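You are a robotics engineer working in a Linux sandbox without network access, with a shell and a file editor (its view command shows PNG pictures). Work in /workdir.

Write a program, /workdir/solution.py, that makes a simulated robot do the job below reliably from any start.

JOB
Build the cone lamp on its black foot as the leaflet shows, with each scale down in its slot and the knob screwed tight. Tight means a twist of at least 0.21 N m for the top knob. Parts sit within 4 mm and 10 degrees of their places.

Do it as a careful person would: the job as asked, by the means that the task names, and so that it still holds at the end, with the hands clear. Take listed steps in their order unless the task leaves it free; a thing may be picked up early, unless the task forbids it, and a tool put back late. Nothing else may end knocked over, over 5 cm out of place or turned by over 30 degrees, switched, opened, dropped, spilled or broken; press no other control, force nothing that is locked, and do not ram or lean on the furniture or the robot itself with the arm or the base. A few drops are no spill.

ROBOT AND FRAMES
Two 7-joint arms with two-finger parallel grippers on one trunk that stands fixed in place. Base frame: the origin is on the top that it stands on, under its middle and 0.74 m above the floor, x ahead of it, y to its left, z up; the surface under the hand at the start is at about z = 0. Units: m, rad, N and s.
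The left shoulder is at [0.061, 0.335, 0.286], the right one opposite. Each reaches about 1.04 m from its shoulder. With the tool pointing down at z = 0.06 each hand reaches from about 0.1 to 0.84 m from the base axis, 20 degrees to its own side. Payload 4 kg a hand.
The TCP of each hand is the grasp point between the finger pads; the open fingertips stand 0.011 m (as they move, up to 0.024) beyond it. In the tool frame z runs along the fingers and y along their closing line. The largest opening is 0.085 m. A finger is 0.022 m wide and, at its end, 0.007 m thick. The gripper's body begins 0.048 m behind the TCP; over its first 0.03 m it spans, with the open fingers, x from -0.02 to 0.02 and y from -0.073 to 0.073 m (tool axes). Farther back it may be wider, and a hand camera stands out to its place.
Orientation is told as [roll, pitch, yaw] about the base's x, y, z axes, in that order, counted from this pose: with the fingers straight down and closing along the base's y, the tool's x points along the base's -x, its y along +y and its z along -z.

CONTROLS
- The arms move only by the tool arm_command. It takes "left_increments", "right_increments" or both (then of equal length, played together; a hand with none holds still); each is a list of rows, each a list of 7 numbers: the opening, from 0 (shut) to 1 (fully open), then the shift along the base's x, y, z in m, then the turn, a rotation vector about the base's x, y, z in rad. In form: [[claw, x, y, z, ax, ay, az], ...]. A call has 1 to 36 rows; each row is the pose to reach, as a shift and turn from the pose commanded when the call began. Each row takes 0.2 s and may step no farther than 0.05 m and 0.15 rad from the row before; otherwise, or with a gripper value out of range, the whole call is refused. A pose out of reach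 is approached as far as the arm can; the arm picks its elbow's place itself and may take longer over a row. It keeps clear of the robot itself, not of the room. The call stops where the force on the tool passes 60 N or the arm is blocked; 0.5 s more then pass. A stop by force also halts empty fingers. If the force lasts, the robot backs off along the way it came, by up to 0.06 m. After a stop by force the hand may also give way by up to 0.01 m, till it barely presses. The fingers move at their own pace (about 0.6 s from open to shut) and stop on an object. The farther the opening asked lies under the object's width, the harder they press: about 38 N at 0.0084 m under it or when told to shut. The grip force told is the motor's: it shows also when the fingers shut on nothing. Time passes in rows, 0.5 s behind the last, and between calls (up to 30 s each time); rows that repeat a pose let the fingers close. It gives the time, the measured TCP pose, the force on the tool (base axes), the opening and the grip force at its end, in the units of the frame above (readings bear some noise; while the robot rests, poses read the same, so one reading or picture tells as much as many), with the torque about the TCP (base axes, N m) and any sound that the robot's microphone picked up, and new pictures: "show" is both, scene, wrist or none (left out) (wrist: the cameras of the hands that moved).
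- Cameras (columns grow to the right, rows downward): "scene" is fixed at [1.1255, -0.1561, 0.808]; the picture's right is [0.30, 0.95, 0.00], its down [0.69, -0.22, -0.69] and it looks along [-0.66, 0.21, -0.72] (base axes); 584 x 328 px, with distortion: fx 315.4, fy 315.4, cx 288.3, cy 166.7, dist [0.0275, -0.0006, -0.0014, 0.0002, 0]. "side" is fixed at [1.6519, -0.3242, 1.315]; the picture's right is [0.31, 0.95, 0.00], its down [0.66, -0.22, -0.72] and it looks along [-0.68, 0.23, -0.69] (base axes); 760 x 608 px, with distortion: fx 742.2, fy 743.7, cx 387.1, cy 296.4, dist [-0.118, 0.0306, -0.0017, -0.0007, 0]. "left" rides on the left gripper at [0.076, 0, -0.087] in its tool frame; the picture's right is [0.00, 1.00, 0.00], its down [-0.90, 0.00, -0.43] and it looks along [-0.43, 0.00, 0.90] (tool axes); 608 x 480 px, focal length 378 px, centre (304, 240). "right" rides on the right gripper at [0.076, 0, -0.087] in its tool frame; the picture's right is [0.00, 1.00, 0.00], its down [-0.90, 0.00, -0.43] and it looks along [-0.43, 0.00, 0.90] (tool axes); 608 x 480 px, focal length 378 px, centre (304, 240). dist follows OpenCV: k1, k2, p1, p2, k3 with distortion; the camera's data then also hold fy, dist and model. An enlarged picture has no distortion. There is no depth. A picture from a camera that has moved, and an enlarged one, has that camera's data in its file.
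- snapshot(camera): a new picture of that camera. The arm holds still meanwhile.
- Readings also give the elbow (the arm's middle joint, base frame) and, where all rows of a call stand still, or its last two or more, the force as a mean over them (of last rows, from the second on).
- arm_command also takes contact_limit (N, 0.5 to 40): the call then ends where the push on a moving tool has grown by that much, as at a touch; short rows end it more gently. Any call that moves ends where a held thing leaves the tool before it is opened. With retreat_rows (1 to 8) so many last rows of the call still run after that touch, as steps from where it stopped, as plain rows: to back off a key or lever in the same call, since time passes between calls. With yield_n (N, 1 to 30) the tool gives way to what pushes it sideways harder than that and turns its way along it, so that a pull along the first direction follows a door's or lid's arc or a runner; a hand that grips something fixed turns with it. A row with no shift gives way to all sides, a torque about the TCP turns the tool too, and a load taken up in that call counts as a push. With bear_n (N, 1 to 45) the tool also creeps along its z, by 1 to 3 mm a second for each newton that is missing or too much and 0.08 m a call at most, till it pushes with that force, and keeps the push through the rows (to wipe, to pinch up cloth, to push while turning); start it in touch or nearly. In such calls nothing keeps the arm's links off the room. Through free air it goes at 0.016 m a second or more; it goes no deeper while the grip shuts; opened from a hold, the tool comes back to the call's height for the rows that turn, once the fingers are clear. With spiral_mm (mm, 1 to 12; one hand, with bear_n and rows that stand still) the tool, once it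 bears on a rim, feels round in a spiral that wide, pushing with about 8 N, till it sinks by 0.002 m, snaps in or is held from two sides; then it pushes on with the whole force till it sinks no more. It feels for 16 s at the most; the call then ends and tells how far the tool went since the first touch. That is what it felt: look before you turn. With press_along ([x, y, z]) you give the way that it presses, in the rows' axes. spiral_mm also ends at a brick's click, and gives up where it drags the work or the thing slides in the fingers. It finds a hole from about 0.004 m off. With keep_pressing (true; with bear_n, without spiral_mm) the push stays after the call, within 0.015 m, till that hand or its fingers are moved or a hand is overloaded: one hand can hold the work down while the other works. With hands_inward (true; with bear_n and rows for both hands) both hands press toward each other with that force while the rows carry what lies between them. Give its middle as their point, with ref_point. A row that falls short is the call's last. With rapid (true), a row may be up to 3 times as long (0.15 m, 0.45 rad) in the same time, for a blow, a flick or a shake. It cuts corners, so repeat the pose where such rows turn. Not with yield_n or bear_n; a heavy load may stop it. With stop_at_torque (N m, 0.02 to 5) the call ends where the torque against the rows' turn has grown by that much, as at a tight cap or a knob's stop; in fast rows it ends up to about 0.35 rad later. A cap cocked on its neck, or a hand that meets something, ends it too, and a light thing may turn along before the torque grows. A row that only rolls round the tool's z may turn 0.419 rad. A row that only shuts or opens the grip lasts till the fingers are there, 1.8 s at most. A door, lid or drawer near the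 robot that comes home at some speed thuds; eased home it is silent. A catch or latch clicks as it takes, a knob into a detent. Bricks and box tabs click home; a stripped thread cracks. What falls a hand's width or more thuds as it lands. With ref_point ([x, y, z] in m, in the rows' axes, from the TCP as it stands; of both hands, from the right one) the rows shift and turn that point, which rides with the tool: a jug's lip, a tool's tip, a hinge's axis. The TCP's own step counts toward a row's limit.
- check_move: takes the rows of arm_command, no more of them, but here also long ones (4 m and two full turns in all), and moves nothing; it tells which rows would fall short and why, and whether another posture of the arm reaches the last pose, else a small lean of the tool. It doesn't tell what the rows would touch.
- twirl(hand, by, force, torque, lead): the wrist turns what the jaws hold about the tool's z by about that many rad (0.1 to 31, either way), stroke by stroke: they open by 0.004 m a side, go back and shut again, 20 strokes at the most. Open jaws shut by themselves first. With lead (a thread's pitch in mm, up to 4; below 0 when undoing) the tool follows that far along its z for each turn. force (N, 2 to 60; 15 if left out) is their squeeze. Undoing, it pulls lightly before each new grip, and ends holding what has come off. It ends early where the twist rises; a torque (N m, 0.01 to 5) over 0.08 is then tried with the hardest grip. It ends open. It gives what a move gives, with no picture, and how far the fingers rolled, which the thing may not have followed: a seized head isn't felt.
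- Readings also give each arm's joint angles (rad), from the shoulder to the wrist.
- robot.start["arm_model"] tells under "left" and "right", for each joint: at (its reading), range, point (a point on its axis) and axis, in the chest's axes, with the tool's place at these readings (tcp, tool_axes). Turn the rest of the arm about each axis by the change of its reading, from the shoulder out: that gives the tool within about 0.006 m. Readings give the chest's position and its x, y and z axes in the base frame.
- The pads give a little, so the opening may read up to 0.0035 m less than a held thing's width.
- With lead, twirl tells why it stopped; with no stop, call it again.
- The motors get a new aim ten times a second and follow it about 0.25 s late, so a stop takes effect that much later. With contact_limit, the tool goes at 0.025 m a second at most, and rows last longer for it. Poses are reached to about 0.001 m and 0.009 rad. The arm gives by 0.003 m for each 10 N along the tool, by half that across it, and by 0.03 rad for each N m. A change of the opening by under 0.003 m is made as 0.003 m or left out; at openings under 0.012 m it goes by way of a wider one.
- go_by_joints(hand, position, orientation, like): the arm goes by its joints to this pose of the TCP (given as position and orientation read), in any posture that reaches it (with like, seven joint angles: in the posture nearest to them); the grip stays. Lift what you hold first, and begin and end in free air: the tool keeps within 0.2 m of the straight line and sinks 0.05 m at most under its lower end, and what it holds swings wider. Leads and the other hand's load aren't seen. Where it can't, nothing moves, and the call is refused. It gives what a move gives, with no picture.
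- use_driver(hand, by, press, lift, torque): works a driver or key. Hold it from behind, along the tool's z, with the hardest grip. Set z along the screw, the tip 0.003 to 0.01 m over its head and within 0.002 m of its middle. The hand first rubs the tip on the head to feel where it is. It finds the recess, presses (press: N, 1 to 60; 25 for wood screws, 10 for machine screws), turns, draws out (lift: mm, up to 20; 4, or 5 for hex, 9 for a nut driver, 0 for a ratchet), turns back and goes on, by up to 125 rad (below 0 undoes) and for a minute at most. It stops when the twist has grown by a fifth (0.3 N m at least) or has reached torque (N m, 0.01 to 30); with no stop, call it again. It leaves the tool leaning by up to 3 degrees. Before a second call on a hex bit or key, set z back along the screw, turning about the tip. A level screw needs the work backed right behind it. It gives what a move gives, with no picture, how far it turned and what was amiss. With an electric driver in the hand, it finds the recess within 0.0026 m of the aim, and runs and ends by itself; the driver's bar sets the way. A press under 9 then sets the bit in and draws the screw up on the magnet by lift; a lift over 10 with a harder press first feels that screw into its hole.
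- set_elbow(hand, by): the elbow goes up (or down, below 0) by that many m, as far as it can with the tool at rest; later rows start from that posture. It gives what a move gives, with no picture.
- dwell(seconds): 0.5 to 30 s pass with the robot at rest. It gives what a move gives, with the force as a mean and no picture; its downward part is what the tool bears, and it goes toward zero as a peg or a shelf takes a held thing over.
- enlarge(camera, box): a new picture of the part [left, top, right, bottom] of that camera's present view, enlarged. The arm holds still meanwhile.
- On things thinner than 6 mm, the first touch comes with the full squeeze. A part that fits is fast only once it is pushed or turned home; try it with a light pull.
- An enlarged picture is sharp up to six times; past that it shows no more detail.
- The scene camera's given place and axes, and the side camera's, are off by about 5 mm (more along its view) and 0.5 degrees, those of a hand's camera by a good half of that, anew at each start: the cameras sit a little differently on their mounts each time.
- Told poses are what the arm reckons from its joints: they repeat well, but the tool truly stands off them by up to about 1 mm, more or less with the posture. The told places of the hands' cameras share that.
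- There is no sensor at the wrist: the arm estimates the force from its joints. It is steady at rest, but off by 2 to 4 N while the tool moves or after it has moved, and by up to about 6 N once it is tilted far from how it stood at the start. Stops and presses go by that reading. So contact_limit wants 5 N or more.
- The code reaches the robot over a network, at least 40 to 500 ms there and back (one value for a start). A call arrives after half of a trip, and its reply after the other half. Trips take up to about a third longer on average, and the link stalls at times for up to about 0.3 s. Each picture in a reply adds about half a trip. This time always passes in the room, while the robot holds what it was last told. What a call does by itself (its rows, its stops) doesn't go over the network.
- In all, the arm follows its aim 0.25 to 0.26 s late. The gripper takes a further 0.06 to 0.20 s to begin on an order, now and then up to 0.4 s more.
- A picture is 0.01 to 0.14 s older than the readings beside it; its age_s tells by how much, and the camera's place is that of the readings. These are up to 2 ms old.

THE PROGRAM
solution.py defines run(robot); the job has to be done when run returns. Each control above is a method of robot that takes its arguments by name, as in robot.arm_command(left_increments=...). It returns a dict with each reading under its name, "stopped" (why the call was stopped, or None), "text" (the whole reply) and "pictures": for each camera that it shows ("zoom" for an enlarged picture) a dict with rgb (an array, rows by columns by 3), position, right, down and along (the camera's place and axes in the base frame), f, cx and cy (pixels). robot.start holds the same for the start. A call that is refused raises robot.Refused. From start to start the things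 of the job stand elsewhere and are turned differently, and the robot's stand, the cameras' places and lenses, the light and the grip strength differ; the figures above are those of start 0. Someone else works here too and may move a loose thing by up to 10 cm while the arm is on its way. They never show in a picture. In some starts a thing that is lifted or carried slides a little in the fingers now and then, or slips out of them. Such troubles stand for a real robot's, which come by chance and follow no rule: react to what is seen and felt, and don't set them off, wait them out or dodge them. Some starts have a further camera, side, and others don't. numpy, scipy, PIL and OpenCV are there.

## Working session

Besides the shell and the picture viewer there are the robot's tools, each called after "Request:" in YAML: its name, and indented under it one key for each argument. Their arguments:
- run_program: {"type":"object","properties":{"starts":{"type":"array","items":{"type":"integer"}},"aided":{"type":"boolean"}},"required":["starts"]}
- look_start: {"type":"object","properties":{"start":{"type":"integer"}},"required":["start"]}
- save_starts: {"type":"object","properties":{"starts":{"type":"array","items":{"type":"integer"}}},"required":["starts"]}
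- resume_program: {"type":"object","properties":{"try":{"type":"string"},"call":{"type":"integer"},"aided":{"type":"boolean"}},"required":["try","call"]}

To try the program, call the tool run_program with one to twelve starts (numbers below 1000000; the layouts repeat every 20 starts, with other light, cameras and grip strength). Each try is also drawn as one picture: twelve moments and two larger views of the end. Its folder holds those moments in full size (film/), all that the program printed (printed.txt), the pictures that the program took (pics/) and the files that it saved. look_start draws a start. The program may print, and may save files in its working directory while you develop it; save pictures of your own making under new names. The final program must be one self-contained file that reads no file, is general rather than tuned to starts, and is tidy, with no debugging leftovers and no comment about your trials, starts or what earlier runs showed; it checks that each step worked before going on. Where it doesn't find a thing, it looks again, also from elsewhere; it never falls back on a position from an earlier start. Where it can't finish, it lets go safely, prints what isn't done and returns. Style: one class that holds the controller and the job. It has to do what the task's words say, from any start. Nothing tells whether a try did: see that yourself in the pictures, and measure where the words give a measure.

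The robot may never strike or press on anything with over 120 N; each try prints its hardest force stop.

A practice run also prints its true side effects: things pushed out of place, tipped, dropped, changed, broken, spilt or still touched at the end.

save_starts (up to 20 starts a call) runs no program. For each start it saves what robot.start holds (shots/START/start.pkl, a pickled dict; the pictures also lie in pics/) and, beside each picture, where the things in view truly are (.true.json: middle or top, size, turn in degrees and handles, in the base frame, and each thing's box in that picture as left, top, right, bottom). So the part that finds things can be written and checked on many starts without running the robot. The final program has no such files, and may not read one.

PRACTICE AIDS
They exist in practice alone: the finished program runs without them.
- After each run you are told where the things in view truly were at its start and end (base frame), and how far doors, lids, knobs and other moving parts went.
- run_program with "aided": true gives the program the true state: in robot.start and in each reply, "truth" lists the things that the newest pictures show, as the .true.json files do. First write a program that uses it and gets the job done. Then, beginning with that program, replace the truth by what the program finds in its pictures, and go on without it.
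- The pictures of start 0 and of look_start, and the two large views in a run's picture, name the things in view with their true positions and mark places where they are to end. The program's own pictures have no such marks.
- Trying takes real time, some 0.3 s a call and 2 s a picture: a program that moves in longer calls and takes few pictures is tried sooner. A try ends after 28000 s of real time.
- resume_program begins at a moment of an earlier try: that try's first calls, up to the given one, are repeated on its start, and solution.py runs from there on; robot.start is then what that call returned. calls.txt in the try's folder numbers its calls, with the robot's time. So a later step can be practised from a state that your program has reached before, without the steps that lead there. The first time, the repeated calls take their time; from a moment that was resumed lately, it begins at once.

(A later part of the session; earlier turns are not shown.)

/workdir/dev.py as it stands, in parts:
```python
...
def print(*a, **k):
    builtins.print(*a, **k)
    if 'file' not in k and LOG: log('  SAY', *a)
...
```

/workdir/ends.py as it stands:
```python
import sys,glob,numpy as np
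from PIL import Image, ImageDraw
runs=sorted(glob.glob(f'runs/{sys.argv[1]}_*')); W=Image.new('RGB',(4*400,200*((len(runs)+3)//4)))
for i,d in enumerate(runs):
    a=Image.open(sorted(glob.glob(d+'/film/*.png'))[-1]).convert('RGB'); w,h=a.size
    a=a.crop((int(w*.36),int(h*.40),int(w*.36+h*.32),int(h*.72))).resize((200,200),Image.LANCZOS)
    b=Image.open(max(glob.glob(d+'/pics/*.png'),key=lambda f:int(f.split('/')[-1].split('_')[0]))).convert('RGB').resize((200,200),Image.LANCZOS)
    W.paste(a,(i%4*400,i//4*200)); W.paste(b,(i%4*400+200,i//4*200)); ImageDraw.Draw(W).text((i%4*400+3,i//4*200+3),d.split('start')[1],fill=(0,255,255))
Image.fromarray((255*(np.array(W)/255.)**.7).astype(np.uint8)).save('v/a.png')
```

View /workdir/v/a.png

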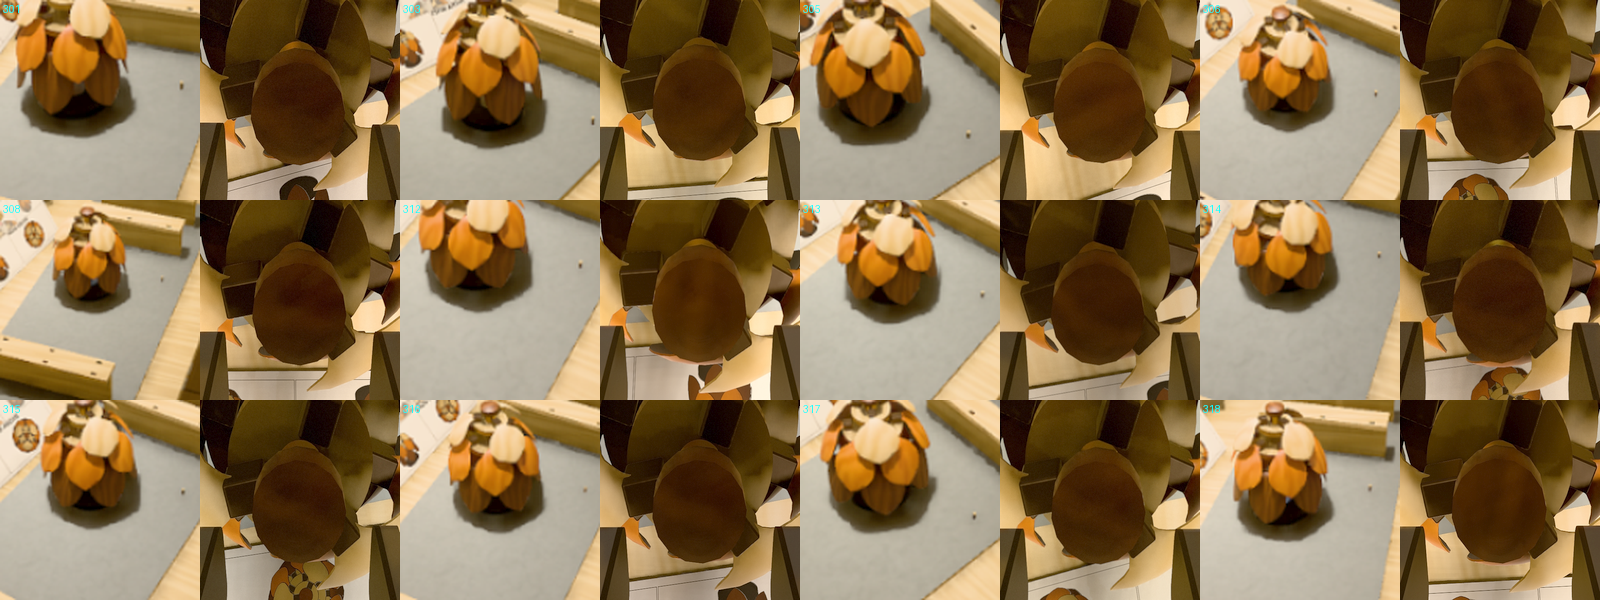

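Request:
run_program:
  starts: [300,302,304,307,309,310,311,319,321,333,335,337]

```text
start 300: the program ran to its end; ended at 1216 s after 681 calls; force stops 0; side effects: none; picture: runs/066_start300/film.png
truly, at the start (base frame, m): light sleeve middle [0.453, 0.088, 0.052], turned -139.0 degrees; large lamp ring middle [0.622, -0.077, 0.029], turned 141.0 degrees; large veneer scale middle [0.743, -0.135, 0.069], turned 135.0 degrees; large veneer scale middle [0.673, -0.206, 0.069], turned 135.0 degrees; large veneer scale middle [0.602, -0.277, 0.069], turned 135.0 degrees; large veneer scale middle [0.791, -0.183, 0.069], turned -45.0 degrees; large veneer scale middle [0.72, -0.253, 0.069], turned -45.0 degrees; large veneer scale middle [0.65, -0.324, 0.069], turned -45.0 degrees; medium lamp ring middle [0.482, -0.194, 0.027], turned -125.0 degrees; medium veneer scale middle [0.28, 0.328, 0.078], turned 135.0 degrees; medium veneer scale middle [0.209, 0.258, 0.078], turned 135.0 degrees; medium veneer scale middle [0.138, 0.187, 0.078], turned 135.0 degrees; medium veneer scale middle [0.335, 0.273, 0.078], turned -45.0 degrees; medium veneer scale middle [0.265, 0.202, 0.078], turned -45.0 degrees; medium veneer scale middle [0.194, 0.131, 0.078], turned -45.0 degrees; small lamp ring middle [0.545, 0.146, 0.014], turned -18.0 degrees
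truly, at the end (base frame, m): light sleeve middle [0.438, -0.028, 0.071], turned -127.0 degrees; large lamp ring middle [0.438, -0.028, 0.134], turned 135.0 degrees; large veneer scale middle [0.377, -0.044, 0.092], turned -164.0 degrees; large veneer scale middle [0.483, -0.073, 0.092], turned -45.0 degrees; large veneer scale middle [0.5, -0.012, 0.092], turned 16.0 degrees; large veneer scale middle [0.394, 0.017, 0.092], turned 134.0 degrees; large veneer scale middle [0.454, 0.034, 0.092], turned 77.0 degrees; large veneer scale middle [0.421, -0.089, 0.092], turned -107.0 degrees; medium lamp ring middle [0.438, -0.028, 0.171], turned -165.0 degrees; medium veneer scale middle [0.453, -0.085, 0.141], turned -76.0 degrees; medium veneer scale middle [0.495, -0.044, 0.141], turned -15.0 degrees; medium veneer scale middle [0.48, 0.013, 0.141], turned 44.0 degrees; medium veneer scale middle [0.381, -0.013, 0.141], turned 165.0 degrees; medium veneer scale middle [0.423, 0.029, 0.141], turned 105.0 degrees; medium veneer scale middle [0.397, -0.07, 0.141], turned -135.0 degrees; small lamp ring middle [0.438, -0.028, 0.194], turned 14.0 degrees
The lamp is built and the knob is tight.

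start 302: the program ran to its end; ended at 1479 s after 704 calls; force stops 0; side effects: none; picture: runs/066_start302/film.png
truly, at the start (base frame, m): light sleeve middle [0.541, 0.059, 0.052], turned 26.0 degrees; large lamp ring middle [0.651, -0.064, 0.029], turned 135.0 degrees; large veneer scale middle [0.743, -0.135, 0.069], turned 135.0 degrees; large veneer scale middle [0.673, -0.206, 0.069], turned 135.0 degrees; large veneer scale middle [0.602, -0.277, 0.069], turned 135.0 degrees; large veneer scale middle [0.791, -0.183, 0.069], turned -45.0 degrees; large veneer scale middle [0.72, -0.254, 0.069], turned -45.0 degrees; large veneer scale middle [0.65, -0.324, 0.069], turned -45.0 degrees; medium lamp ring middle [0.52, -0.18, 0.027], turned 50.0 degrees; medium veneer scale middle [0.28, 0.328, 0.078], turned 135.0 degrees; medium veneer scale middle [0.209, 0.258, 0.078], turned 135.0 degrees; medium veneer scale middle [0.138, 0.187, 0.078], turned 135.0 degrees; medium veneer scale middle [0.335, 0.273, 0.078], turned -45.0 degrees; medium veneer scale middle [0.265, 0.202, 0.078], turned -45.0 degrees; medium veneer scale middle [0.194, 0.131, 0.078], turned -45.0 degrees; small lamp ring middle [0.537, 0.158, 0.014], turned 51.0 degrees
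truly, at the end (base frame, m): light sleeve middle [0.439, -0.029, 0.071], turned 24.0 degrees; large lamp ring middle [0.439, -0.028, 0.134], turned 135.0 degrees; large veneer scale middle [0.377, -0.045, 0.092], turned -165.0 degrees; large veneer scale middle [0.484, -0.073, 0.092], turned -45.0 degrees; large veneer scale middle [0.423, -0.09, 0.092], turned -105.0 degrees; large veneer scale middle [0.393, 0.016, 0.092], turned 135.0 degrees; large veneer scale middle [0.5, -0.011, 0.092], turned 15.0 degrees; large veneer scale middle [0.455, 0.033, 0.092], turned 75.0 degrees; medium lamp ring middle [0.439, -0.028, 0.171], turned 16.0 degrees; medium veneer scale middle [0.454, -0.086, 0.141], turned -75.0 degrees; medium veneer scale middle [0.48, 0.014, 0.141], turned 46.0 degrees; medium veneer scale middle [0.422, 0.028, 0.141], turned 106.0 degrees; medium veneer scale middle [0.381, -0.014, 0.141], turned 165.0 degrees; medium veneer scale middle [0.397, -0.071, 0.141], turned -134.0 degrees; medium veneer scale middle [0.496, -0.043, 0.141], turned -13.0 degrees; small lamp ring middle [0.439, -0.028, 0.194], turned 135.0 degrees
The lamp is built and the knob is tight.

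start 304: the program ran to its end; ended at 1262 s after 663 calls; force stops 0; side effects: none; picture: runs/066_start304/film.png
truly, at the start (base frame, m): light sleeve middle [0.601, 0.028, 0.052], turned 135.0 degrees; large lamp ring middle [0.679, -0.038, 0.029], turned 123.0 degrees; large veneer scale middle [0.743, -0.135, 0.069], turned 135.0 degrees; large veneer scale middle [0.673, -0.206, 0.069], turned 135.0 degrees; large veneer scale middle [0.602, -0.277, 0.069], turned 135.0 degrees; large veneer scale middle [0.791, -0.183, 0.069], turned -45.0 degrees; large veneer scale middle [0.72, -0.253, 0.069], turned -45.0 degrees; large veneer scale middle [0.65, -0.324, 0.069], turned -45.0 degrees; medium lamp ring middle [0.52, -0.158, 0.027], turned -97.0 degrees; medium veneer scale middle [0.28, 0.328, 0.078], turned 135.0 degrees; medium veneer scale middle [0.209, 0.258, 0.078], turned 135.0 degrees; medium veneer scale middle [0.138, 0.187, 0.078], turned 135.0 degrees; medium veneer scale middle [0.335, 0.273, 0.078], turned -45.0 degrees; medium veneer scale middle [0.265, 0.202, 0.078], turned -45.0 degrees; medium veneer scale middle [0.194, 0.131, 0.078], turned -45.0 degrees; small lamp ring middle [0.565, 0.117, 0.014], turned -59.0 degrees
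truly, at the end (base frame, m): light sleeve middle [0.439, -0.029, 0.071], turned 109.0 degrees; large lamp ring middle [0.439, -0.028, 0.134], turned 136.0 degrees; large veneer scale middle [0.377, -0.046, 0.092], turned -165.0 degrees; large veneer scale middle [0.422, -0.09, 0.092], turned -105.0 degrees; large veneer scale middle [0.5, -0.011, 0.092], turned 15.0 degrees; large veneer scale middle [0.393, 0.016, 0.092], turned 136.0 degrees; large veneer scale middle [0.484, -0.073, 0.092], turned -45.0 degrees; large veneer scale middle [0.455, 0.033, 0.092], turned 75.0 degrees; medium lamp ring middle [0.438, -0.028, 0.171], turned -106.0 degrees; medium veneer scale middle [0.382, -0.012, 0.141], turned 164.0 degrees; medium veneer scale middle [0.453, -0.086, 0.141], turned -77.0 degrees; medium veneer scale middle [0.481, 0.012, 0.141], turned 44.0 degrees; medium veneer scale middle [0.495, -0.045, 0.141], turned -16.0 degrees; medium veneer scale middle [0.424, 0.029, 0.141], turned 104.0 degrees; medium veneer scale middle [0.396, -0.069, 0.141], turned -137.0 degrees; small lamp ring middle [0.439, -0.028, 0.194], turned -107.0 degrees
The lamp is built and the knob is tight.

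start 307: the program ran to its end; ended at 1289 s after 665 calls; force stops 0; side effects: none; picture: runs/066_start307/film.png
truly, at the start (base frame, m): light sleeve middle [0.479, 0.223, 0.052], turned -56.0 degrees; large lamp ring middle [0.625, -0.112, 0.029], turned -37.0 degrees; large veneer scale middle [0.743, -0.135, 0.069], turned 135.0 degrees; large veneer scale middle [0.673, -0.206, 0.069], turned 135.0 degrees; large veneer scale middle [0.602, -0.277, 0.069], turned 135.0 degrees; large veneer scale middle [0.791, -0.183, 0.069], turned -45.0 degrees; large veneer scale middle [0.72, -0.254, 0.069], turned -45.0 degrees; large veneer scale middle [0.65, -0.324, 0.069], turned -45.0 degrees; medium lamp ring middle [0.504, -0.189, 0.027], turned 150.0 degrees; medium veneer scale middle [0.28, 0.328, 0.078], turned 135.0 degrees; medium veneer scale middle [0.209, 0.258, 0.078], turned 135.0 degrees; medium veneer scale middle [0.138, 0.187, 0.078], turned 135.0 degrees; medium veneer scale middle [0.335, 0.273, 0.078], turned -45.0 degrees; medium veneer scale middle [0.265, 0.202, 0.078], turned -45.0 degrees; medium veneer scale middle [0.194, 0.131, 0.078], turned -45.0 degrees; small lamp ring middle [0.556, 0.055, 0.014], turned -167.0 degrees
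truly, at the end (base frame, m): light sleeve middle [0.439, -0.028, 0.071], turned -60.0 degrees; large lamp ring middle [0.439, -0.028, 0.134], turned -46.0 degrees; large veneer scale middle [0.377, -0.043, 0.092], turned -167.0 degrees; large veneer scale middle [0.483, -0.074, 0.092], turned -46.0 degrees; large veneer scale middle [0.457, 0.033, 0.092], turned 74.0 degrees; large veneer scale middle [0.395, 0.018, 0.092], turned 134.0 degrees; large veneer scale middle [0.421, -0.089, 0.092], turned -105.0 degrees; large veneer scale middle [0.501, -0.013, 0.092], turned 14.0 degrees; medium lamp ring middle [0.439, -0.028, 0.171], turned 138.0 degrees; medium veneer scale middle [0.381, -0.017, 0.141], turned 171.0 degrees; medium veneer scale middle [0.457, -0.084, 0.141], turned -73.0 degrees; medium veneer scale middle [0.478, 0.016, 0.141], turned 48.0 degrees; medium veneer scale middle [0.497, -0.041, 0.141], turned -13.0 degrees; medium veneer scale middle [0.4, -0.073, 0.141], turned -129.0 degrees; medium veneer scale middle [0.42, 0.028, 0.141], turned 108.0 degrees; small lamp ring middle [0.439, -0.028, 0.194], turned -105.0 degrees
The lamp is built and the knob is tight.

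start 309: the program ran to its end; ended at 1293 s after 681 calls; force stops 0; side effects: none; picture: runs/066_start309/film.png
truly, at the start (base frame, m): light sleeve middle [0.468, 0.113, 0.052], turned 123.0 degrees; large lamp ring middle [0.653, -0.095, 0.029], turned -133.0 degrees; large veneer scale middle [0.743, -0.135, 0.069], turned 135.0 degrees; large veneer scale middle [0.673, -0.206, 0.069], turned 135.0 degrees; large veneer scale middle [0.602, -0.277, 0.069], turned 135.0 degrees; large veneer scale middle [0.791, -0.183, 0.069], turned -45.0 degrees; large veneer scale middle [0.72, -0.253, 0.069], turned -45.0 degrees; large veneer scale middle [0.65, -0.324, 0.069], turned -45.0 degrees; medium lamp ring middle [0.499, -0.18, 0.027], turned -86.0 degrees; medium veneer scale middle [0.28, 0.328, 0.078], turned 135.0 degrees; medium veneer scale middle [0.209, 0.258, 0.078], turned 135.0 degrees; medium veneer scale middle [0.138, 0.187, 0.078], turned 135.0 degrees; medium veneer scale middle [0.335, 0.273, 0.078], turned -45.0 degrees; medium veneer scale middle [0.265, 0.202, 0.078], turned -45.0 degrees; medium veneer scale middle [0.194, 0.131, 0.078], turned -45.0 degrees; small lamp ring middle [0.548, 0.069, 0.014], turned 135.0 degrees
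truly, at the end (base frame, m): light sleeve middle [0.439, -0.029, 0.071], turned 133.0 degrees; large lamp ring middle [0.439, -0.028, 0.134], turned -166.0 degrees; large veneer scale middle [0.377, -0.044, 0.092], turned -166.0 degrees; large veneer scale middle [0.483, -0.074, 0.092], turned -46.0 degrees; large veneer scale middle [0.501, -0.013, 0.092], turned 14.0 degrees; large veneer scale middle [0.394, 0.017, 0.092], turned 135.0 degrees; large veneer scale middle [0.456, 0.033, 0.092], turned 75.0 degrees; large veneer scale middle [0.421, -0.09, 0.092], turned -106.0 degrees; medium lamp ring middle [0.439, -0.028, 0.171], turned -104.0 degrees; medium veneer scale middle [0.381, -0.014, 0.141], turned 165.0 degrees; medium veneer scale middle [0.455, -0.085, 0.141], turned -74.0 degrees; medium veneer scale middle [0.48, 0.015, 0.141], turned 46.0 degrees; medium veneer scale middle [0.496, -0.042, 0.141], turned -14.0 degrees; medium veneer scale middle [0.422, 0.028, 0.141], turned 106.0 degrees; medium veneer scale middle [0.398, -0.071, 0.141], turned -134.0 degrees; small lamp ring middle [0.439, -0.028, 0.194], turned 15.0 degrees
The lamp is built and the knob is tight.

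start 310: the program ran to its end; ended at 1281 s after 663 calls; force stops 0; side effects: none; picture: runs/066_start310/film.png
truly, at the start (base frame, m): light sleeve middle [0.543, 0.033, 0.052], turned 27.0 degrees; large lamp ring middle [0.651, -0.064, 0.029], turned 135.0 degrees; large veneer scale middle [0.743, -0.135, 0.069], turned 135.0 degrees; large veneer scale middle [0.673, -0.206, 0.069], turned 135.0 degrees; large veneer scale middle [0.602, -0.277, 0.069], turned 135.0 degrees; large veneer scale middle [0.791, -0.183, 0.069], turned -45.0 degrees; large veneer scale middle [0.72, -0.253, 0.069], turned -45.0 degrees; large veneer scale middle [0.65, -0.324, 0.069], turned -45.0 degrees; medium lamp ring middle [0.511, -0.172, 0.027], turned 36.0 degrees; medium veneer scale middle [0.28, 0.328, 0.078], turned 135.0 degrees; medium veneer scale middle [0.209, 0.258, 0.078], turned 135.0 degrees; medium veneer scale middle [0.138, 0.187, 0.078], turned 135.0 degrees; medium veneer scale middle [0.335, 0.273, 0.078], turned -45.0 degrees; medium veneer scale middle [0.265, 0.202, 0.078], turned -45.0 degrees; medium veneer scale middle [0.194, 0.131, 0.078], turned -45.0 degrees; small lamp ring middle [0.602, 0.124, 0.011], turned 139.0 degrees
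truly, at the end (base frame, m): light sleeve middle [0.439, -0.029, 0.071], turned 26.0 degrees; large lamp ring middle [0.439, -0.028, 0.134], turned 136.0 degrees; large veneer scale middle [0.377, -0.046, 0.092], turned -164.0 degrees; large veneer scale middle [0.485, -0.072, 0.092], turned -45.0 degrees; large veneer scale middle [0.5, -0.011, 0.092], turned 16.0 degrees; large veneer scale middle [0.392, 0.015, 0.092], turned 137.0 degrees; large veneer scale middle [0.423, -0.09, 0.092], turned -104.0 degrees; large veneer scale middle [0.454, 0.033, 0.092], turned 75.0 degrees; medium lamp ring middle [0.439, -0.028, 0.171], turned 14.0 degrees; medium veneer scale middle [0.453, -0.086, 0.141], turned -76.0 degrees; medium veneer scale middle [0.496, -0.045, 0.141], turned -16.0 degrees; medium veneer scale middle [0.481, 0.013, 0.141], turned 44.0 degrees; medium veneer scale middle [0.382, -0.011, 0.141], turned 162.0 degrees; medium veneer scale middle [0.396, -0.069, 0.141], turned -136.0 degrees; medium veneer scale middle [0.425, 0.029, 0.141], turned 104.0 degrees; small lamp ring middle [0.438, -0.028, 0.194], turned 135.0 degrees
The lamp is built and the knob is tight.

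start 311: the program ran to its end; ended at 1321 s after 660 calls; force stops 0; side effects: none; picture: runs/066_start311/film.png
truly, at the start (base frame, m): light sleeve middle [0.564, -0.01, 0.052], turned -106.0 degrees; large lamp ring middle [0.651, -0.064, 0.029], turned 135.0 degrees; large veneer scale middle [0.743, -0.135, 0.069], turned 135.0 degrees; large veneer scale middle [0.673, -0.206, 0.069], turned 135.0 degrees; large veneer scale middle [0.602, -0.277, 0.069], turned 135.0 degrees; large veneer scale middle [0.791, -0.183, 0.069], turned -45.0 degrees; large veneer scale middle [0.72, -0.253, 0.069], turned -45.0 degrees; large veneer scale middle [0.65, -0.324, 0.069], turned -45.0 degrees; medium lamp ring middle [0.516, -0.216, 0.027], turned 140.0 degrees; medium veneer scale middle [0.28, 0.328, 0.078], turned 135.0 degrees; medium veneer scale middle [0.209, 0.258, 0.078], turned 135.0 degrees; medium veneer scale middle [0.138, 0.187, 0.078], turned 135.0 degrees; medium veneer scale middle [0.335, 0.273, 0.078], turned -45.0 degrees; medium veneer scale middle [0.265, 0.202, 0.078], turned -45.0 degrees; medium veneer scale middle [0.194, 0.131, 0.078], turned -45.0 degrees; small lamp ring middle [0.6, 0.07, 0.014], turned -171.0 degrees
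truly, at the end (base frame, m): light sleeve middle [0.438, -0.028, 0.071], turned -110.0 degrees; large lamp ring middle [0.439, -0.028, 0.134], turned -166.0 degrees; large veneer scale middle [0.377, -0.043, 0.092], turned -167.0 degrees; large veneer scale middle [0.483, -0.074, 0.092], turned -46.0 degrees; large veneer scale middle [0.5, -0.013, 0.092], turned 13.0 degrees; large veneer scale middle [0.395, 0.018, 0.092], turned 135.0 degrees; large veneer scale middle [0.421, -0.089, 0.092], turned -106.0 degrees; large veneer scale middle [0.456, 0.033, 0.092], turned 75.0 degrees; medium lamp ring middle [0.438, -0.028, 0.171], turned 135.0 degrees; medium veneer scale middle [0.381, -0.014, 0.141], turned 166.0 degrees; medium veneer scale middle [0.453, -0.085, 0.141], turned -75.0 degrees; medium veneer scale middle [0.48, 0.013, 0.141], turned 45.0 degrees; medium veneer scale middle [0.495, -0.044, 0.141], turned -15.0 degrees; medium veneer scale middle [0.423, 0.029, 0.141], turned 106.0 degrees; medium veneer scale middle [0.397, -0.071, 0.141], turned -135.0 degrees; small lamp ring middle [0.438, -0.028, 0.194], turned -105.0 degrees
The lamp is built and the knob is tight.

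start 319: the program ran to its end; ended at 1536 s after 714 calls; force stops 0; side effects: none; picture: runs/066_start319/film.png
truly, at the start (base frame, m): light sleeve middle [0.346, -0.073, 0.052], turned -142.0 degrees; large lamp ring middle [0.651, -0.064, 0.029], turned 135.0 degrees; large veneer scale middle [0.743, -0.135, 0.069], turned 135.0 degrees; large veneer scale middle [0.673, -0.206, 0.069], turned 135.0 degrees; large veneer scale middle [0.602, -0.277, 0.069], turned 135.0 degrees; large veneer scale middle [0.791, -0.183, 0.069], turned -45.0 degrees; large veneer scale middle [0.72, -0.253, 0.069], turned -45.0 degrees; large veneer scale middle [0.65, -0.324, 0.069], turned -45.0 degrees; medium lamp ring middle [0.487, -0.177, 0.027], turned 110.0 degrees; medium veneer scale middle [0.28, 0.328, 0.078], turned 135.0 degrees; medium veneer scale middle [0.209, 0.258, 0.078], turned 135.0 degrees; medium veneer scale middle [0.138, 0.187, 0.078], turned 135.0 degrees; medium veneer scale middle [0.335, 0.273, 0.078], turned -45.0 degrees; medium veneer scale middle [0.265, 0.202, 0.078], turned -45.0 degrees; medium veneer scale middle [0.194, 0.131, 0.078], turned -45.0 degrees; small lamp ring middle [0.553, 0.151, 0.014], turned -74.0 degrees
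truly, at the end (base frame, m): light sleeve middle [0.439, -0.028, 0.071], turned -159.0 degrees; large lamp ring middle [0.439, -0.028, 0.134], turned 138.0 degrees; large veneer scale middle [0.378, -0.047, 0.092], turned -162.0 degrees; large veneer scale middle [0.499, -0.008, 0.092], turned 18.0 degrees; large veneer scale middle [0.486, -0.071, 0.092], turned -42.0 degrees; large veneer scale middle [0.392, 0.015, 0.092], turned 137.0 degrees; large veneer scale middle [0.425, -0.09, 0.092], turned -104.0 degrees; large veneer scale middle [0.453, 0.034, 0.092], turned 77.0 degrees; medium lamp ring middle [0.439, -0.028, 0.171], turned 75.0 degrees; medium veneer scale middle [0.454, -0.085, 0.141], turned -75.0 degrees; medium veneer scale middle [0.496, -0.043, 0.141], turned -15.0 degrees; medium veneer scale middle [0.481, 0.014, 0.141], turned 44.0 degrees; medium veneer scale middle [0.382, -0.012, 0.141], turned 165.0 degrees; medium veneer scale middle [0.397, -0.069, 0.141], turned -136.0 degrees; medium veneer scale middle [0.424, 0.03, 0.141], turned 105.0 degrees; small lamp ring middle [0.439, -0.028, 0.194], turned -104.0 degrees
The lamp is built and the knob is tight.

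start 321: the program ran to its end; ended at 1296 s after 700 calls; force stops 0; side effects: none; picture: runs/066_start321/film.png
truly, at the start (base frame, m): light sleeve middle [0.688, 0.098, 0.016], turned -45.0 degrees; large lamp ring middle [0.651, -0.064, 0.029], turned 135.0 degrees; large veneer scale middle [0.743, -0.135, 0.069], turned 135.0 degrees; large veneer scale middle [0.673, -0.206, 0.069], turned 135.0 degrees; large veneer scale middle [0.602, -0.277, 0.069], turned 135.0 degrees; large veneer scale middle [0.791, -0.183, 0.069], turned -45.0 degrees; large veneer scale middle [0.72, -0.253, 0.069], turned -45.0 degrees; large veneer scale middle [0.65, -0.324, 0.069], turned -45.0 degrees; medium lamp ring middle [0.53, -0.202, 0.027], turned -100.0 degrees; medium veneer scale middle [0.28, 0.328, 0.078], turned 135.0 degrees; medium veneer scale middle [0.209, 0.258, 0.078], turned 135.0 degrees; medium veneer scale middle [0.138, 0.187, 0.078], turned 135.0 degrees; medium veneer scale middle [0.335, 0.273, 0.078], turned -45.0 degrees; medium veneer scale middle [0.265, 0.202, 0.078], turned -45.0 degrees; medium veneer scale middle [0.194, 0.131, 0.078], turned -45.0 degrees; small lamp ring middle [0.588, 0.096, 0.014], turned 151.0 degrees
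truly, at the end (base frame, m): light sleeve middle [0.438, -0.028, 0.071], turned -53.0 degrees; large lamp ring middle [0.439, -0.028, 0.134], turned -165.0 degrees; large veneer scale middle [0.377, -0.044, 0.092], turned -165.0 degrees; large veneer scale middle [0.483, -0.074, 0.092], turned -46.0 degrees; large veneer scale middle [0.422, -0.09, 0.092], turned -104.0 degrees; large veneer scale middle [0.395, 0.018, 0.092], turned 132.0 degrees; large veneer scale middle [0.5, -0.012, 0.092], turned 14.0 degrees; large veneer scale middle [0.456, 0.033, 0.092], turned 73.0 degrees; medium lamp ring middle [0.439, -0.028, 0.171], turned -105.0 degrees; medium veneer scale middle [0.381, -0.013, 0.141], turned 165.0 degrees; medium veneer scale middle [0.48, 0.014, 0.141], turned 46.0 degrees; medium veneer scale middle [0.424, 0.029, 0.141], turned 104.0 degrees; medium veneer scale middle [0.496, -0.044, 0.141], turned -15.0 degrees; medium veneer scale middle [0.397, -0.07, 0.141], turned -135.0 degrees; medium veneer scale middle [0.453, -0.085, 0.141], turned -76.0 degrees; small lamp ring middle [0.439, -0.028, 0.194], turned 133.0 degrees
Trying again: the sleeve slipped out of the fingers.
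The lamp is built and the knob is tight.

start 333: the program ran to its end; ended at 1457 s after 734 calls; force stops 0; side effects: none; picture: runs/066_start333/film.png
truly, at the start (base frame, m): light sleeve middle [0.635, 0.069, 0.052], turned -137.0 degrees; large lamp ring middle [0.651, -0.064, 0.029], turned 135.0 degrees; large veneer scale middle [0.743, -0.135, 0.069], turned 135.0 degrees; large veneer scale middle [0.673, -0.206, 0.069], turned 135.0 degrees; large veneer scale middle [0.602, -0.277, 0.069], turned 135.0 degrees; large veneer scale middle [0.791, -0.183, 0.069], turned -45.0 degrees; large veneer scale middle [0.72, -0.253, 0.069], turned -45.0 degrees; large veneer scale middle [0.65, -0.324, 0.069], turned -45.0 degrees; medium lamp ring middle [0.541, -0.173, 0.027], turned 135.0 degrees; medium veneer scale middle [0.28, 0.328, 0.078], turned 135.0 degrees; medium veneer scale middle [0.209, 0.258, 0.078], turned 135.0 degrees; medium veneer scale middle [0.138, 0.187, 0.078], turned 135.0 degrees; medium veneer scale middle [0.335, 0.273, 0.078], turned -45.0 degrees; medium veneer scale middle [0.265, 0.202, 0.078], turned -45.0 degrees; medium veneer scale middle [0.194, 0.131, 0.078], turned -45.0 degrees; small lamp ring middle [0.409, 0.124, 0.014], turned 113.0 degrees
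truly, at the end (base frame, m): light sleeve middle [0.439, -0.029, 0.071], turned -168.0 degrees; large lamp ring middle [0.439, -0.029, 0.134], turned -166.0 degrees; large veneer scale middle [0.377, -0.045, 0.092], turned -164.0 degrees; large veneer scale middle [0.421, -0.09, 0.092], turned -106.0 degrees; large veneer scale middle [0.501, -0.013, 0.092], turned 14.0 degrees; large veneer scale middle [0.394, 0.017, 0.092], turned 135.0 degrees; large veneer scale middle [0.456, 0.032, 0.092], turned 73.0 degrees; large veneer scale middle [0.483, -0.074, 0.092], turned -46.0 degrees; medium lamp ring middle [0.438, -0.029, 0.171], turned -165.0 degrees; medium veneer scale middle [0.453, -0.086, 0.141], turned -75.0 degrees; medium veneer scale middle [0.496, -0.044, 0.141], turned -15.0 degrees; medium veneer scale middle [0.48, 0.014, 0.141], turned 47.0 degrees; medium veneer scale middle [0.382, -0.012, 0.141], turned 162.0 degrees; medium veneer scale middle [0.396, -0.07, 0.141], turned -137.0 degrees; medium veneer scale middle [0.424, 0.029, 0.141], turned 103.0 degrees; small lamp ring middle [0.439, -0.029, 0.194], turned 135.0 degrees
The lamp is built and the knob is tight.

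start 335: the program ran to its end; ended at 1266 s after 657 calls; force stops 0; side effects: none; picture: runs/066_start335/film.png
truly, at the start (base frame, m): light sleeve middle [0.61, 0.09, 0.052], turned 43.0 degrees; large lamp ring middle [0.639, -0.04, 0.029], turned 16.0 degrees; large veneer scale middle [0.743, -0.135, 0.069], turned 135.0 degrees; large veneer scale middle [0.673, -0.206, 0.069], turned 135.0 degrees; large veneer scale middle [0.602, -0.277, 0.069], turned 135.0 degrees; large veneer scale middle [0.791, -0.183, 0.069], turned -45.0 degrees; large veneer scale middle [0.72, -0.254, 0.069], turned -45.0 degrees; large veneer scale middle [0.65, -0.324, 0.069], turned -45.0 degrees; medium lamp ring middle [0.509, -0.165, 0.027], turned -101.0 degrees; medium veneer scale middle [0.28, 0.328, 0.078], turned 135.0 degrees; medium veneer scale middle [0.209, 0.258, 0.078], turned 135.0 degrees; medium veneer scale middle [0.138, 0.187, 0.078], turned 135.0 degrees; medium veneer scale middle [0.335, 0.273, 0.078], turned -45.0 degrees; medium veneer scale middle [0.265, 0.202, 0.078], turned -45.0 degrees; medium veneer scale middle [0.194, 0.131, 0.078], turned -45.0 degrees; small lamp ring middle [0.387, 0.315, 0.014], turned 11.0 degrees
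truly, at the end (base frame, m): light sleeve middle [0.439, -0.029, 0.071], turned 16.0 degrees; large lamp ring middle [0.439, -0.028, 0.134], turned 13.0 degrees; large veneer scale middle [0.377, -0.043, 0.092], turned -166.0 degrees; large veneer scale middle [0.457, 0.033, 0.092], turned 74.0 degrees; large veneer scale middle [0.501, -0.013, 0.092], turned 14.0 degrees; large veneer scale middle [0.395, 0.018, 0.092], turned 135.0 degrees; large veneer scale middle [0.421, -0.089, 0.092], turned -107.0 degrees; large veneer scale middle [0.482, -0.075, 0.092], turned -47.0 degrees; medium lamp ring middle [0.439, -0.028, 0.171], turned -165.0 degrees; medium veneer scale middle [0.496, -0.044, 0.141], turned -15.0 degrees; medium veneer scale middle [0.454, -0.085, 0.141], turned -75.0 degrees; medium veneer scale middle [0.481, 0.013, 0.141], turned 45.0 degrees; medium veneer scale middle [0.382, -0.013, 0.141], turned 165.0 degrees; medium veneer scale middle [0.424, 0.029, 0.141], turned 105.0 degrees; medium veneer scale middle [0.397, -0.07, 0.141], turned -135.0 degrees; small lamp ring middle [0.439, -0.028, 0.194], turned -105.0 degrees
The lamp is built and the knob is tight.

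start 337: the program ran to its end; ended at 1713 s after 765 calls; force stops 0; side effects: none; picture: runs/066_start337/film.png
truly, at the start (base frame, m): light sleeve middle [0.54, 0.013, 0.052], turned 175.0 degrees; large lamp ring middle [0.651, -0.064, 0.029], turned 135.0 degrees; large veneer scale middle [0.743, -0.135, 0.069], turned 135.0 degrees; large veneer scale middle [0.673, -0.206, 0.069], turned 135.0 degrees; large veneer scale middle [0.602, -0.277, 0.069], turned 135.0 degrees; large veneer scale middle [0.791, -0.183, 0.069], turned -45.0 degrees; large veneer scale middle [0.72, -0.253, 0.069], turned -45.0 degrees; large veneer scale middle [0.65, -0.324, 0.069], turned -45.0 degrees; medium lamp ring middle [0.572, -0.165, 0.027], turned -56.0 degrees; medium veneer scale middle [0.28, 0.328, 0.078], turned 135.0 degrees; medium veneer scale middle [0.209, 0.258, 0.078], turned 135.0 degrees; medium veneer scale middle [0.138, 0.187, 0.078], turned 135.0 degrees; medium veneer scale middle [0.335, 0.273, 0.078], turned -45.0 degrees; medium veneer scale middle [0.265, 0.202, 0.078], turned -45.0 degrees; medium veneer scale middle [0.194, 0.131, 0.078], turned -45.0 degrees; small lamp ring middle [0.329, 0.053, 0.014], turned 64.0 degrees
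truly, at the end (base frame, m): light sleeve middle [0.439, -0.029, 0.071], turned 176.0 degrees; large lamp ring middle [0.439, -0.029, 0.134], turned -167.0 degrees; large veneer scale middle [0.377, -0.043, 0.092], turned -167.0 degrees; large veneer scale middle [0.458, 0.032, 0.092], turned 73.0 degrees; large veneer scale middle [0.501, -0.014, 0.092], turned 13.0 degrees; large veneer scale middle [0.395, 0.018, 0.092], turned 135.0 degrees; large veneer scale middle [0.42, -0.089, 0.092], turned -107.0 degrees; large veneer scale middle [0.482, -0.076, 0.092], turned -47.0 degrees; medium lamp ring middle [0.439, -0.029, 0.171], turned 17.0 degrees; medium veneer scale middle [0.496, -0.041, 0.141], turned -12.0 degrees; medium veneer scale middle [0.479, 0.015, 0.141], turned 47.0 degrees; medium veneer scale middle [0.421, 0.028, 0.141], turned 108.0 degrees; medium veneer scale middle [0.381, -0.016, 0.141], turned 167.0 degrees; medium veneer scale middle [0.398, -0.072, 0.141], turned -134.0 degrees; medium veneer scale middle [0.457, -0.085, 0.141], turned -73.0 degrees; small lamp ring middle [0.439, -0.029, 0.194], turned 15.0 degrees
The lamp is built and the knob is tight.
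```

```bash
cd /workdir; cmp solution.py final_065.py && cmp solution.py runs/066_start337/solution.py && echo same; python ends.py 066
```

```text
same
t64/t65.py = offline benchmark of tumbled() on 48 recorded searches (true weight/best false weight)
e63: colour term likeness() in tumbled (has os.environ knobs K,B,W -> REMOVE)
e64: env knobs removed; slides()/drags()/best_drag() w/ swivel; glimpses also round origin. t66.py = offline drag chains
e65: straight pushes in lanes with swivels() mini-sim replace arcs
strain: azimuth limit 1.38 for out .4-.5 (check_move OK to 1.44)

## Context 13
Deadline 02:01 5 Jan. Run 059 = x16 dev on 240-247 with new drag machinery
Run 059: 6/8 got through all injected gap drops (243, 245 failed). src_059 = copy
059 findings: (a) pinched leaf swings 10-45deg -> hand_over needs swing search (t72.py); (b) 243: scale by left arm base: grip ok but no room for taker -> carry off + lay_down; arm bases should be obstacles; best_drag must count room
e70 applied (measure_swing, handiest, carry_off, ARM_BASE)
x18.py = DEV many injected high drops of outer-row/small scales (run 060: 248-255). AFTERWARDS rebuild final, run >=260
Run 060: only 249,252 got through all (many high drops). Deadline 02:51
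060 bugs: turn shortfall undetected in move -> Refused loop; look poses too near own base (self-collision at 58mm from axis); branch flip before grasp; hanging scale lean 51 at nearest outer medium slot infeasible (t76.py)
e71/e72 applied: move turn check, base radius, re-park if flipped, steep grips to -75, off-mat drags. t78.py N left|right|small|gap = offline recover stats
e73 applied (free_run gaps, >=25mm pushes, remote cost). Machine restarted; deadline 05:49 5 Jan
x19.py = DEV injected drops at natural heights (run 061: 255,256,258,259,180,182,183,184). AFTERWARDS rebuild final, run >=260

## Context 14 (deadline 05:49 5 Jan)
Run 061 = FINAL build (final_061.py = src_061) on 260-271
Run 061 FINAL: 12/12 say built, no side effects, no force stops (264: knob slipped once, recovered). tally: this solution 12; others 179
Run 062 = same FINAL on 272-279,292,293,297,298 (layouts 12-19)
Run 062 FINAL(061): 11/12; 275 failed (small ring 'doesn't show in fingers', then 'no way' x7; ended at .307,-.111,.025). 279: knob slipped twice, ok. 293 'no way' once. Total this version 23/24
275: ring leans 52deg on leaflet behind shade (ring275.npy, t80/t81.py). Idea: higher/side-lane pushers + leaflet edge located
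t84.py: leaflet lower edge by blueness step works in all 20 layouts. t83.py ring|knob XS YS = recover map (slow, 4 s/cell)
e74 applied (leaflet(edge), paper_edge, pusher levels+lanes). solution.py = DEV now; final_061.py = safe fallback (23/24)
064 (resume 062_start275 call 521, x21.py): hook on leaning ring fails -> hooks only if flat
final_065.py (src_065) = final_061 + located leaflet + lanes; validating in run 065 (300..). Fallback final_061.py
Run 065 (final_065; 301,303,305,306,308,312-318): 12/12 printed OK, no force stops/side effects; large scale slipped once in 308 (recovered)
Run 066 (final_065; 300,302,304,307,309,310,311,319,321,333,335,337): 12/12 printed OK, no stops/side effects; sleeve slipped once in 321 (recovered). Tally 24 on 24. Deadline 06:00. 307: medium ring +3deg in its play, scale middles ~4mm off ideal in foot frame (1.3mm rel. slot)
```

View /workdir/v/a.png

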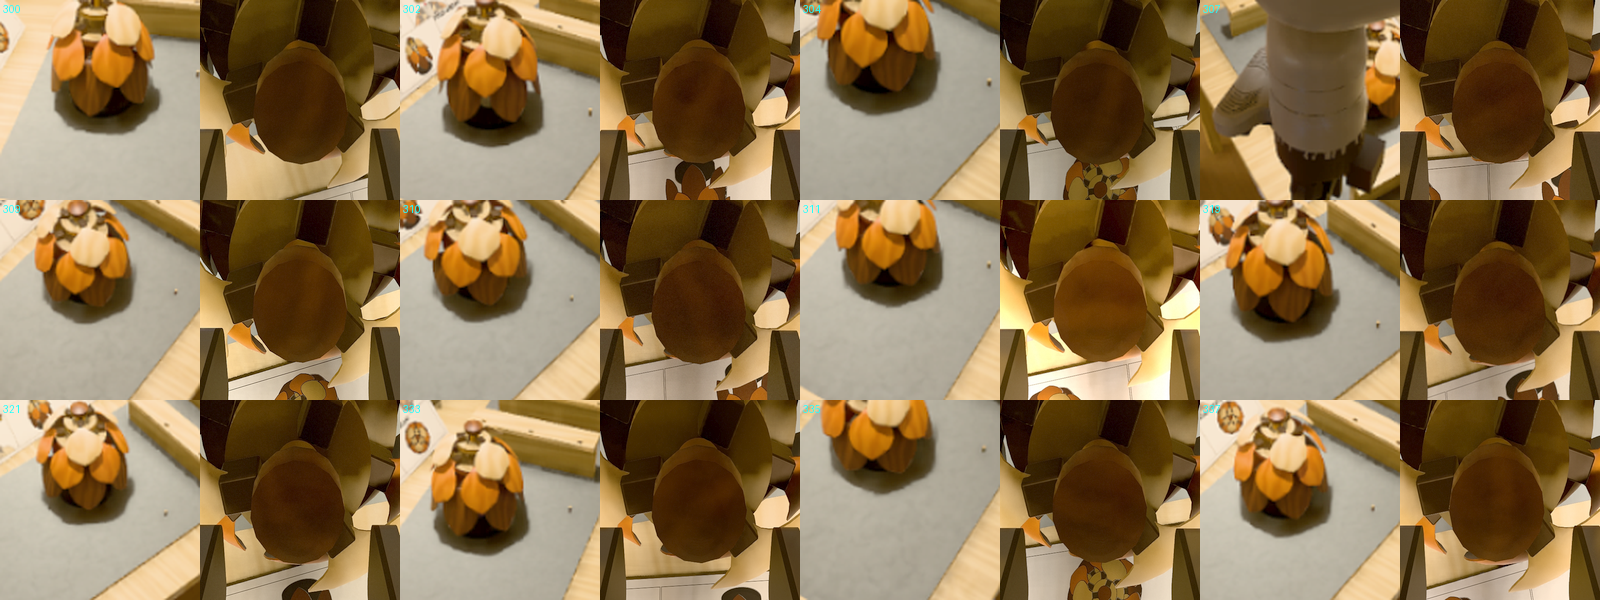

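```bash
cd /workdir; python - <<'E'
import numpy as np
cases={'307 med':(138,45,.059,[(.381,-.017),(.457,-.084),(.478,.016),(.497,-.041),(.4,-.073),(.42,.028)]),
'319 large':(138,15,.0638,[(.378,-.047),(.499,-.008),(.486,-.071),(.392,.015),(.425,-.09),(.453,.034)]),
'337 med':(17,45,.059,[(.496,-.041),(.479,.015),(.421,.028),(.381,-.016),(.398,-.072),(.457,-.085)]),
'337 large':(-167,15,.0638,[(.377,-.043),(.458,.032),(.501,-.014),(.395,.018),(.42,-.089),(.482,-.076)]),
'317 med':(13,45,.059,[(.453,-.086),(.482,.012),(.425,.029),(.382,-.012),(.395,-.069),(.495,-.046)]),
'303 med':(136,45,.059,[(.454,-.085),(.496,-.043),(.48,.014),(.381,-.015),(.421,.028),(.398,-.072)])}
for k,(ry,nom,r,P) in cases.items():
    P=np.array(P); z=(P-P.mean(0))@[1,1j]; d=(ry-15+30)%60-30
    f=lambda a:np.abs(z[:,None]-r*np.exp(1j*np.radians(a+60*np.arange(6)))).min(1)*1000
    print(k,'ring',d,'vs ideal',f(nom).round(1),'vs slot',f(nom+d).round(1))
E
grep -n "check_lamp\|thread\|calib" runs/052_start160/log.txt | head -60 | cut -c1-170; sed -n 1,80p dev.py | cut -c1-200
```

```text
307 med ring 3 vs ideal [3.9 3.3 3.8 3.  4.  3.6] vs slot [0.8 0.6 0.7 0.5 0.9 0.7]
319 large ring 3 vs ideal [2.8 3.6 2.8 2.9 2.7 2.4] vs slot [0.6 0.5 0.5 0.6 0.6 1.1]
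337 med ring 2 vs ideal [2.8 2.3 2.4 2.9 2.1 3.1] vs slot [0.8 0.4 0.4 0.8 0.6 1.1]
337 large ring -2 vs ideal [2.2 2.8 1.9 2.  2.7 3. ] vs slot [0.3 0.6 0.3 0.3 0.7 0.8]
317 med ring -2 vs ideal [1.  1.9 1.7 1.4 2.4 2.2] vs slot [1.1 0.5 0.4 0.6 0.5 0.1]
303 med ring 1 vs ideal [0.9 1.3 1.1 1.5 2.1 2. ] vs slot [0.8 0.4 0.8 0.4 1.1 1. ]
43:thread sleeve #98 t=170 cpu=33
62:thread large ring #128 t=224 cpu=37
289:thread medium ring #444 t=747 cpu=81
428:thread small ring #628 t=1032 cpu=92


# ======== DEV
import sys, time, traceback, pickle, os
from PIL import Image
np.set_printoptions(precision=1, suppress=True, linewidth=200)
LOG = None
def log(*a):
    print(*a, file=LOG, flush=True)
def six(T): return np.r_[twist(T)[:3] * 1000, twist(T)[3:] / DEG]
def where(T): return f"{(T[:3,3]*1000).round(1)} yaw {heading(T)/DEG:.1f} lean {lean(T)/DEG:.1f}"
def draw(v, shape, T, im, others=()):
    E = visible(v, shape, T, others)
    if len(E) < 1: return
    f = probe(v, E, T, 2); e = misfit(v, E, T, f); ok = (np.abs(e) < 1.2) & (f[2] > .3)
    for u, o in zip(project(v, carry(T, E[:, :3])), ok): cv2.circle(im, (int(u[0]*16), int(u[1]*16)), 14, (0,255,0) if o else (255,0,255), -1, cv2.LINE_AA, 4)
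import builtins
def print(*a, **k):
    builtins.print(*a, **k)
    if 'file' not in k and LOG: log('  SAY', *a)
_refine, _locate, _detect = refine, locate, detect
DEPTH = [0]
def _wrap(f, tag):
    def g(shape, *a, **k):
        DEPTH[0] += 1
        try: r = f(shape, *a, **k)
        finally: DEPTH[0] -= 1
        out = r
        if tag == 'tumbled': r = max(r, key=weight, default=NO_FIT)
        if DEPTH[0] == 0 and LOG and len(a[0] if tag in ('detect', 'tumbled') else a[1]) and shape is not POST_TIP and not (shape is FOOT_RIM and tag != 'detect'):
            views = a[0] if tag in ('detect', 'tumbled') else a[1]
            d = where(r.T) if tag in ('detect', 'tumbled') else six(inv(a[0]) @ r.T)
            if tag == 'tumbled': d = f"{(r.T[:3,3]*1000).round()} {Rotation.from_matrix(r.T[:3,:3]).as_euler('ZYX',degrees=True).round()} weight {weight(r):.2f}"
            log(f"    {tag} {getattr(shape,'name','held')} v{views[-1].n} {d} share {r.share:.2f} n {r.count}")
            others = a[-1] if isinstance(a[-1], list) else ()
            for v in views:
                if not hasattr(v, 'im'): v.im = (255*(v.rgb/255.)**(1/1.4)).astype(np.uint8)
                if tag != 'locate' or hasattr(shape, 'name'):
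                    draw(v, shape, r.T, v.im, others)
                Image.fromarray(v.im).save(f'v{v.n}.jpg', quality=88)
        return out
    return g
refine, locate, detect = _wrap(_refine, 'refine'), _wrap(_locate, 'locate'), _wrap(_detect, 'detect')
tumbled = _wrap(tumbled, 'tumbled')
LEAFLET = join(plain(skin([[(x, y, z) for x in (-265, 340)] for y, z in ((-185, 0), (-300, 295), (-335, 295))])),
               name="leaflet")
ALL = [FOOT, SLEEVE, KNOB, LEAFLET, *RINGS, *SCALES, *(r.board for r in RACKS), PEG, ARM_BASE]
class Dev(Lamp):
    calls = 0; nv = 0
    def call(self, control, **k):
        r = Lamp.call(self, control, **k); self.calls += 1
        if control == 'arm_command':
            h = self.hands['right_increments' in k]
            print(self.calls, h.name, *r[h.name + '_joint angles'], '|', *r[h.name + '_position'], '|', *posture(h.shoulder, self.tcp(h)).round(2), '|', *r[h.name + '_elbow'], file=JOINTS, flush=True)
        extra = [l for l in r['text'].split('\n') if l.strip() and not l.startswith(('left_', 'right_', 'chest', 't:', 'left joints', 'right joints', 'stopped in row', 'hardest press', 'stops so far')
        if control not in ('snapshot', 'enlarge') and (r.get('stopped') or extra): log(f"      #{self.calls} {control} {(r.get('stopped') or '').replace('the force on the tool changed by as much as wa
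        return r
    def save(self):
        class P(pickle.Pickler):
            def persistent_id(s, o): return next((i for i, x in enumerate(ALL) if o is x), None)
        with open(f'state{self.calls}.pkl', 'wb') as f: P(f).dump({k: v for k, v in self.__dict__.items() if k not in ('robot', 'readings', 'cpu', 'troubles')})
    def restore(self, path):
        class U(pickle.Unpickler):
            def persistent_load(s, i): return ALL[i]
        self.__dict__.update(U(open(path, 'rb')).load())
        for t in self.things: t.__dict__.setdefault('seen', True)
    def look(self, hand, *things, **k):
        v = Lamp.look(self, hand, *things, **k); self.nv += 1; v.n = self.nv
        pickle.dump(dict(rgb=v.rgb, T=v.T, told=v.told, f=v.f, centre=v.centre, fingers=v.fingers, tcp=self.tcp(hand), hand=hand.name, hold=hand.hold if hand.load else None,
                         things=[(t.shape.name, t.T) for t in self.things]), open(f'v{v.n}.pkl', 'wb'))
        return v
    def feel(self, hand, goal, *a, **k):
        r = Lamp.feel(self, hand, goal, *a, **k); T = self.tcp(hand)
        log(f"    feel #{self.calls} {r} off {(T[:3,3]-goal[:3,3])*1000} F {np.array(self.readings[hand.name+'_force'])} M {np.array(self.readings[hand.name+'_wrist_torque'])*10}")
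        return r
    def grasp(self, hand, *a):
        r = Lamp.grasp(self, hand, *a)
        log(f"    grip {r} w {self.width(hand)*1000:.1f} f {self.readings[hand.name+'_finger_force']} F {np.array(self.readings[hand.name+'_force'])}")
        return r
    def plan(self, part, *a, **k):
```

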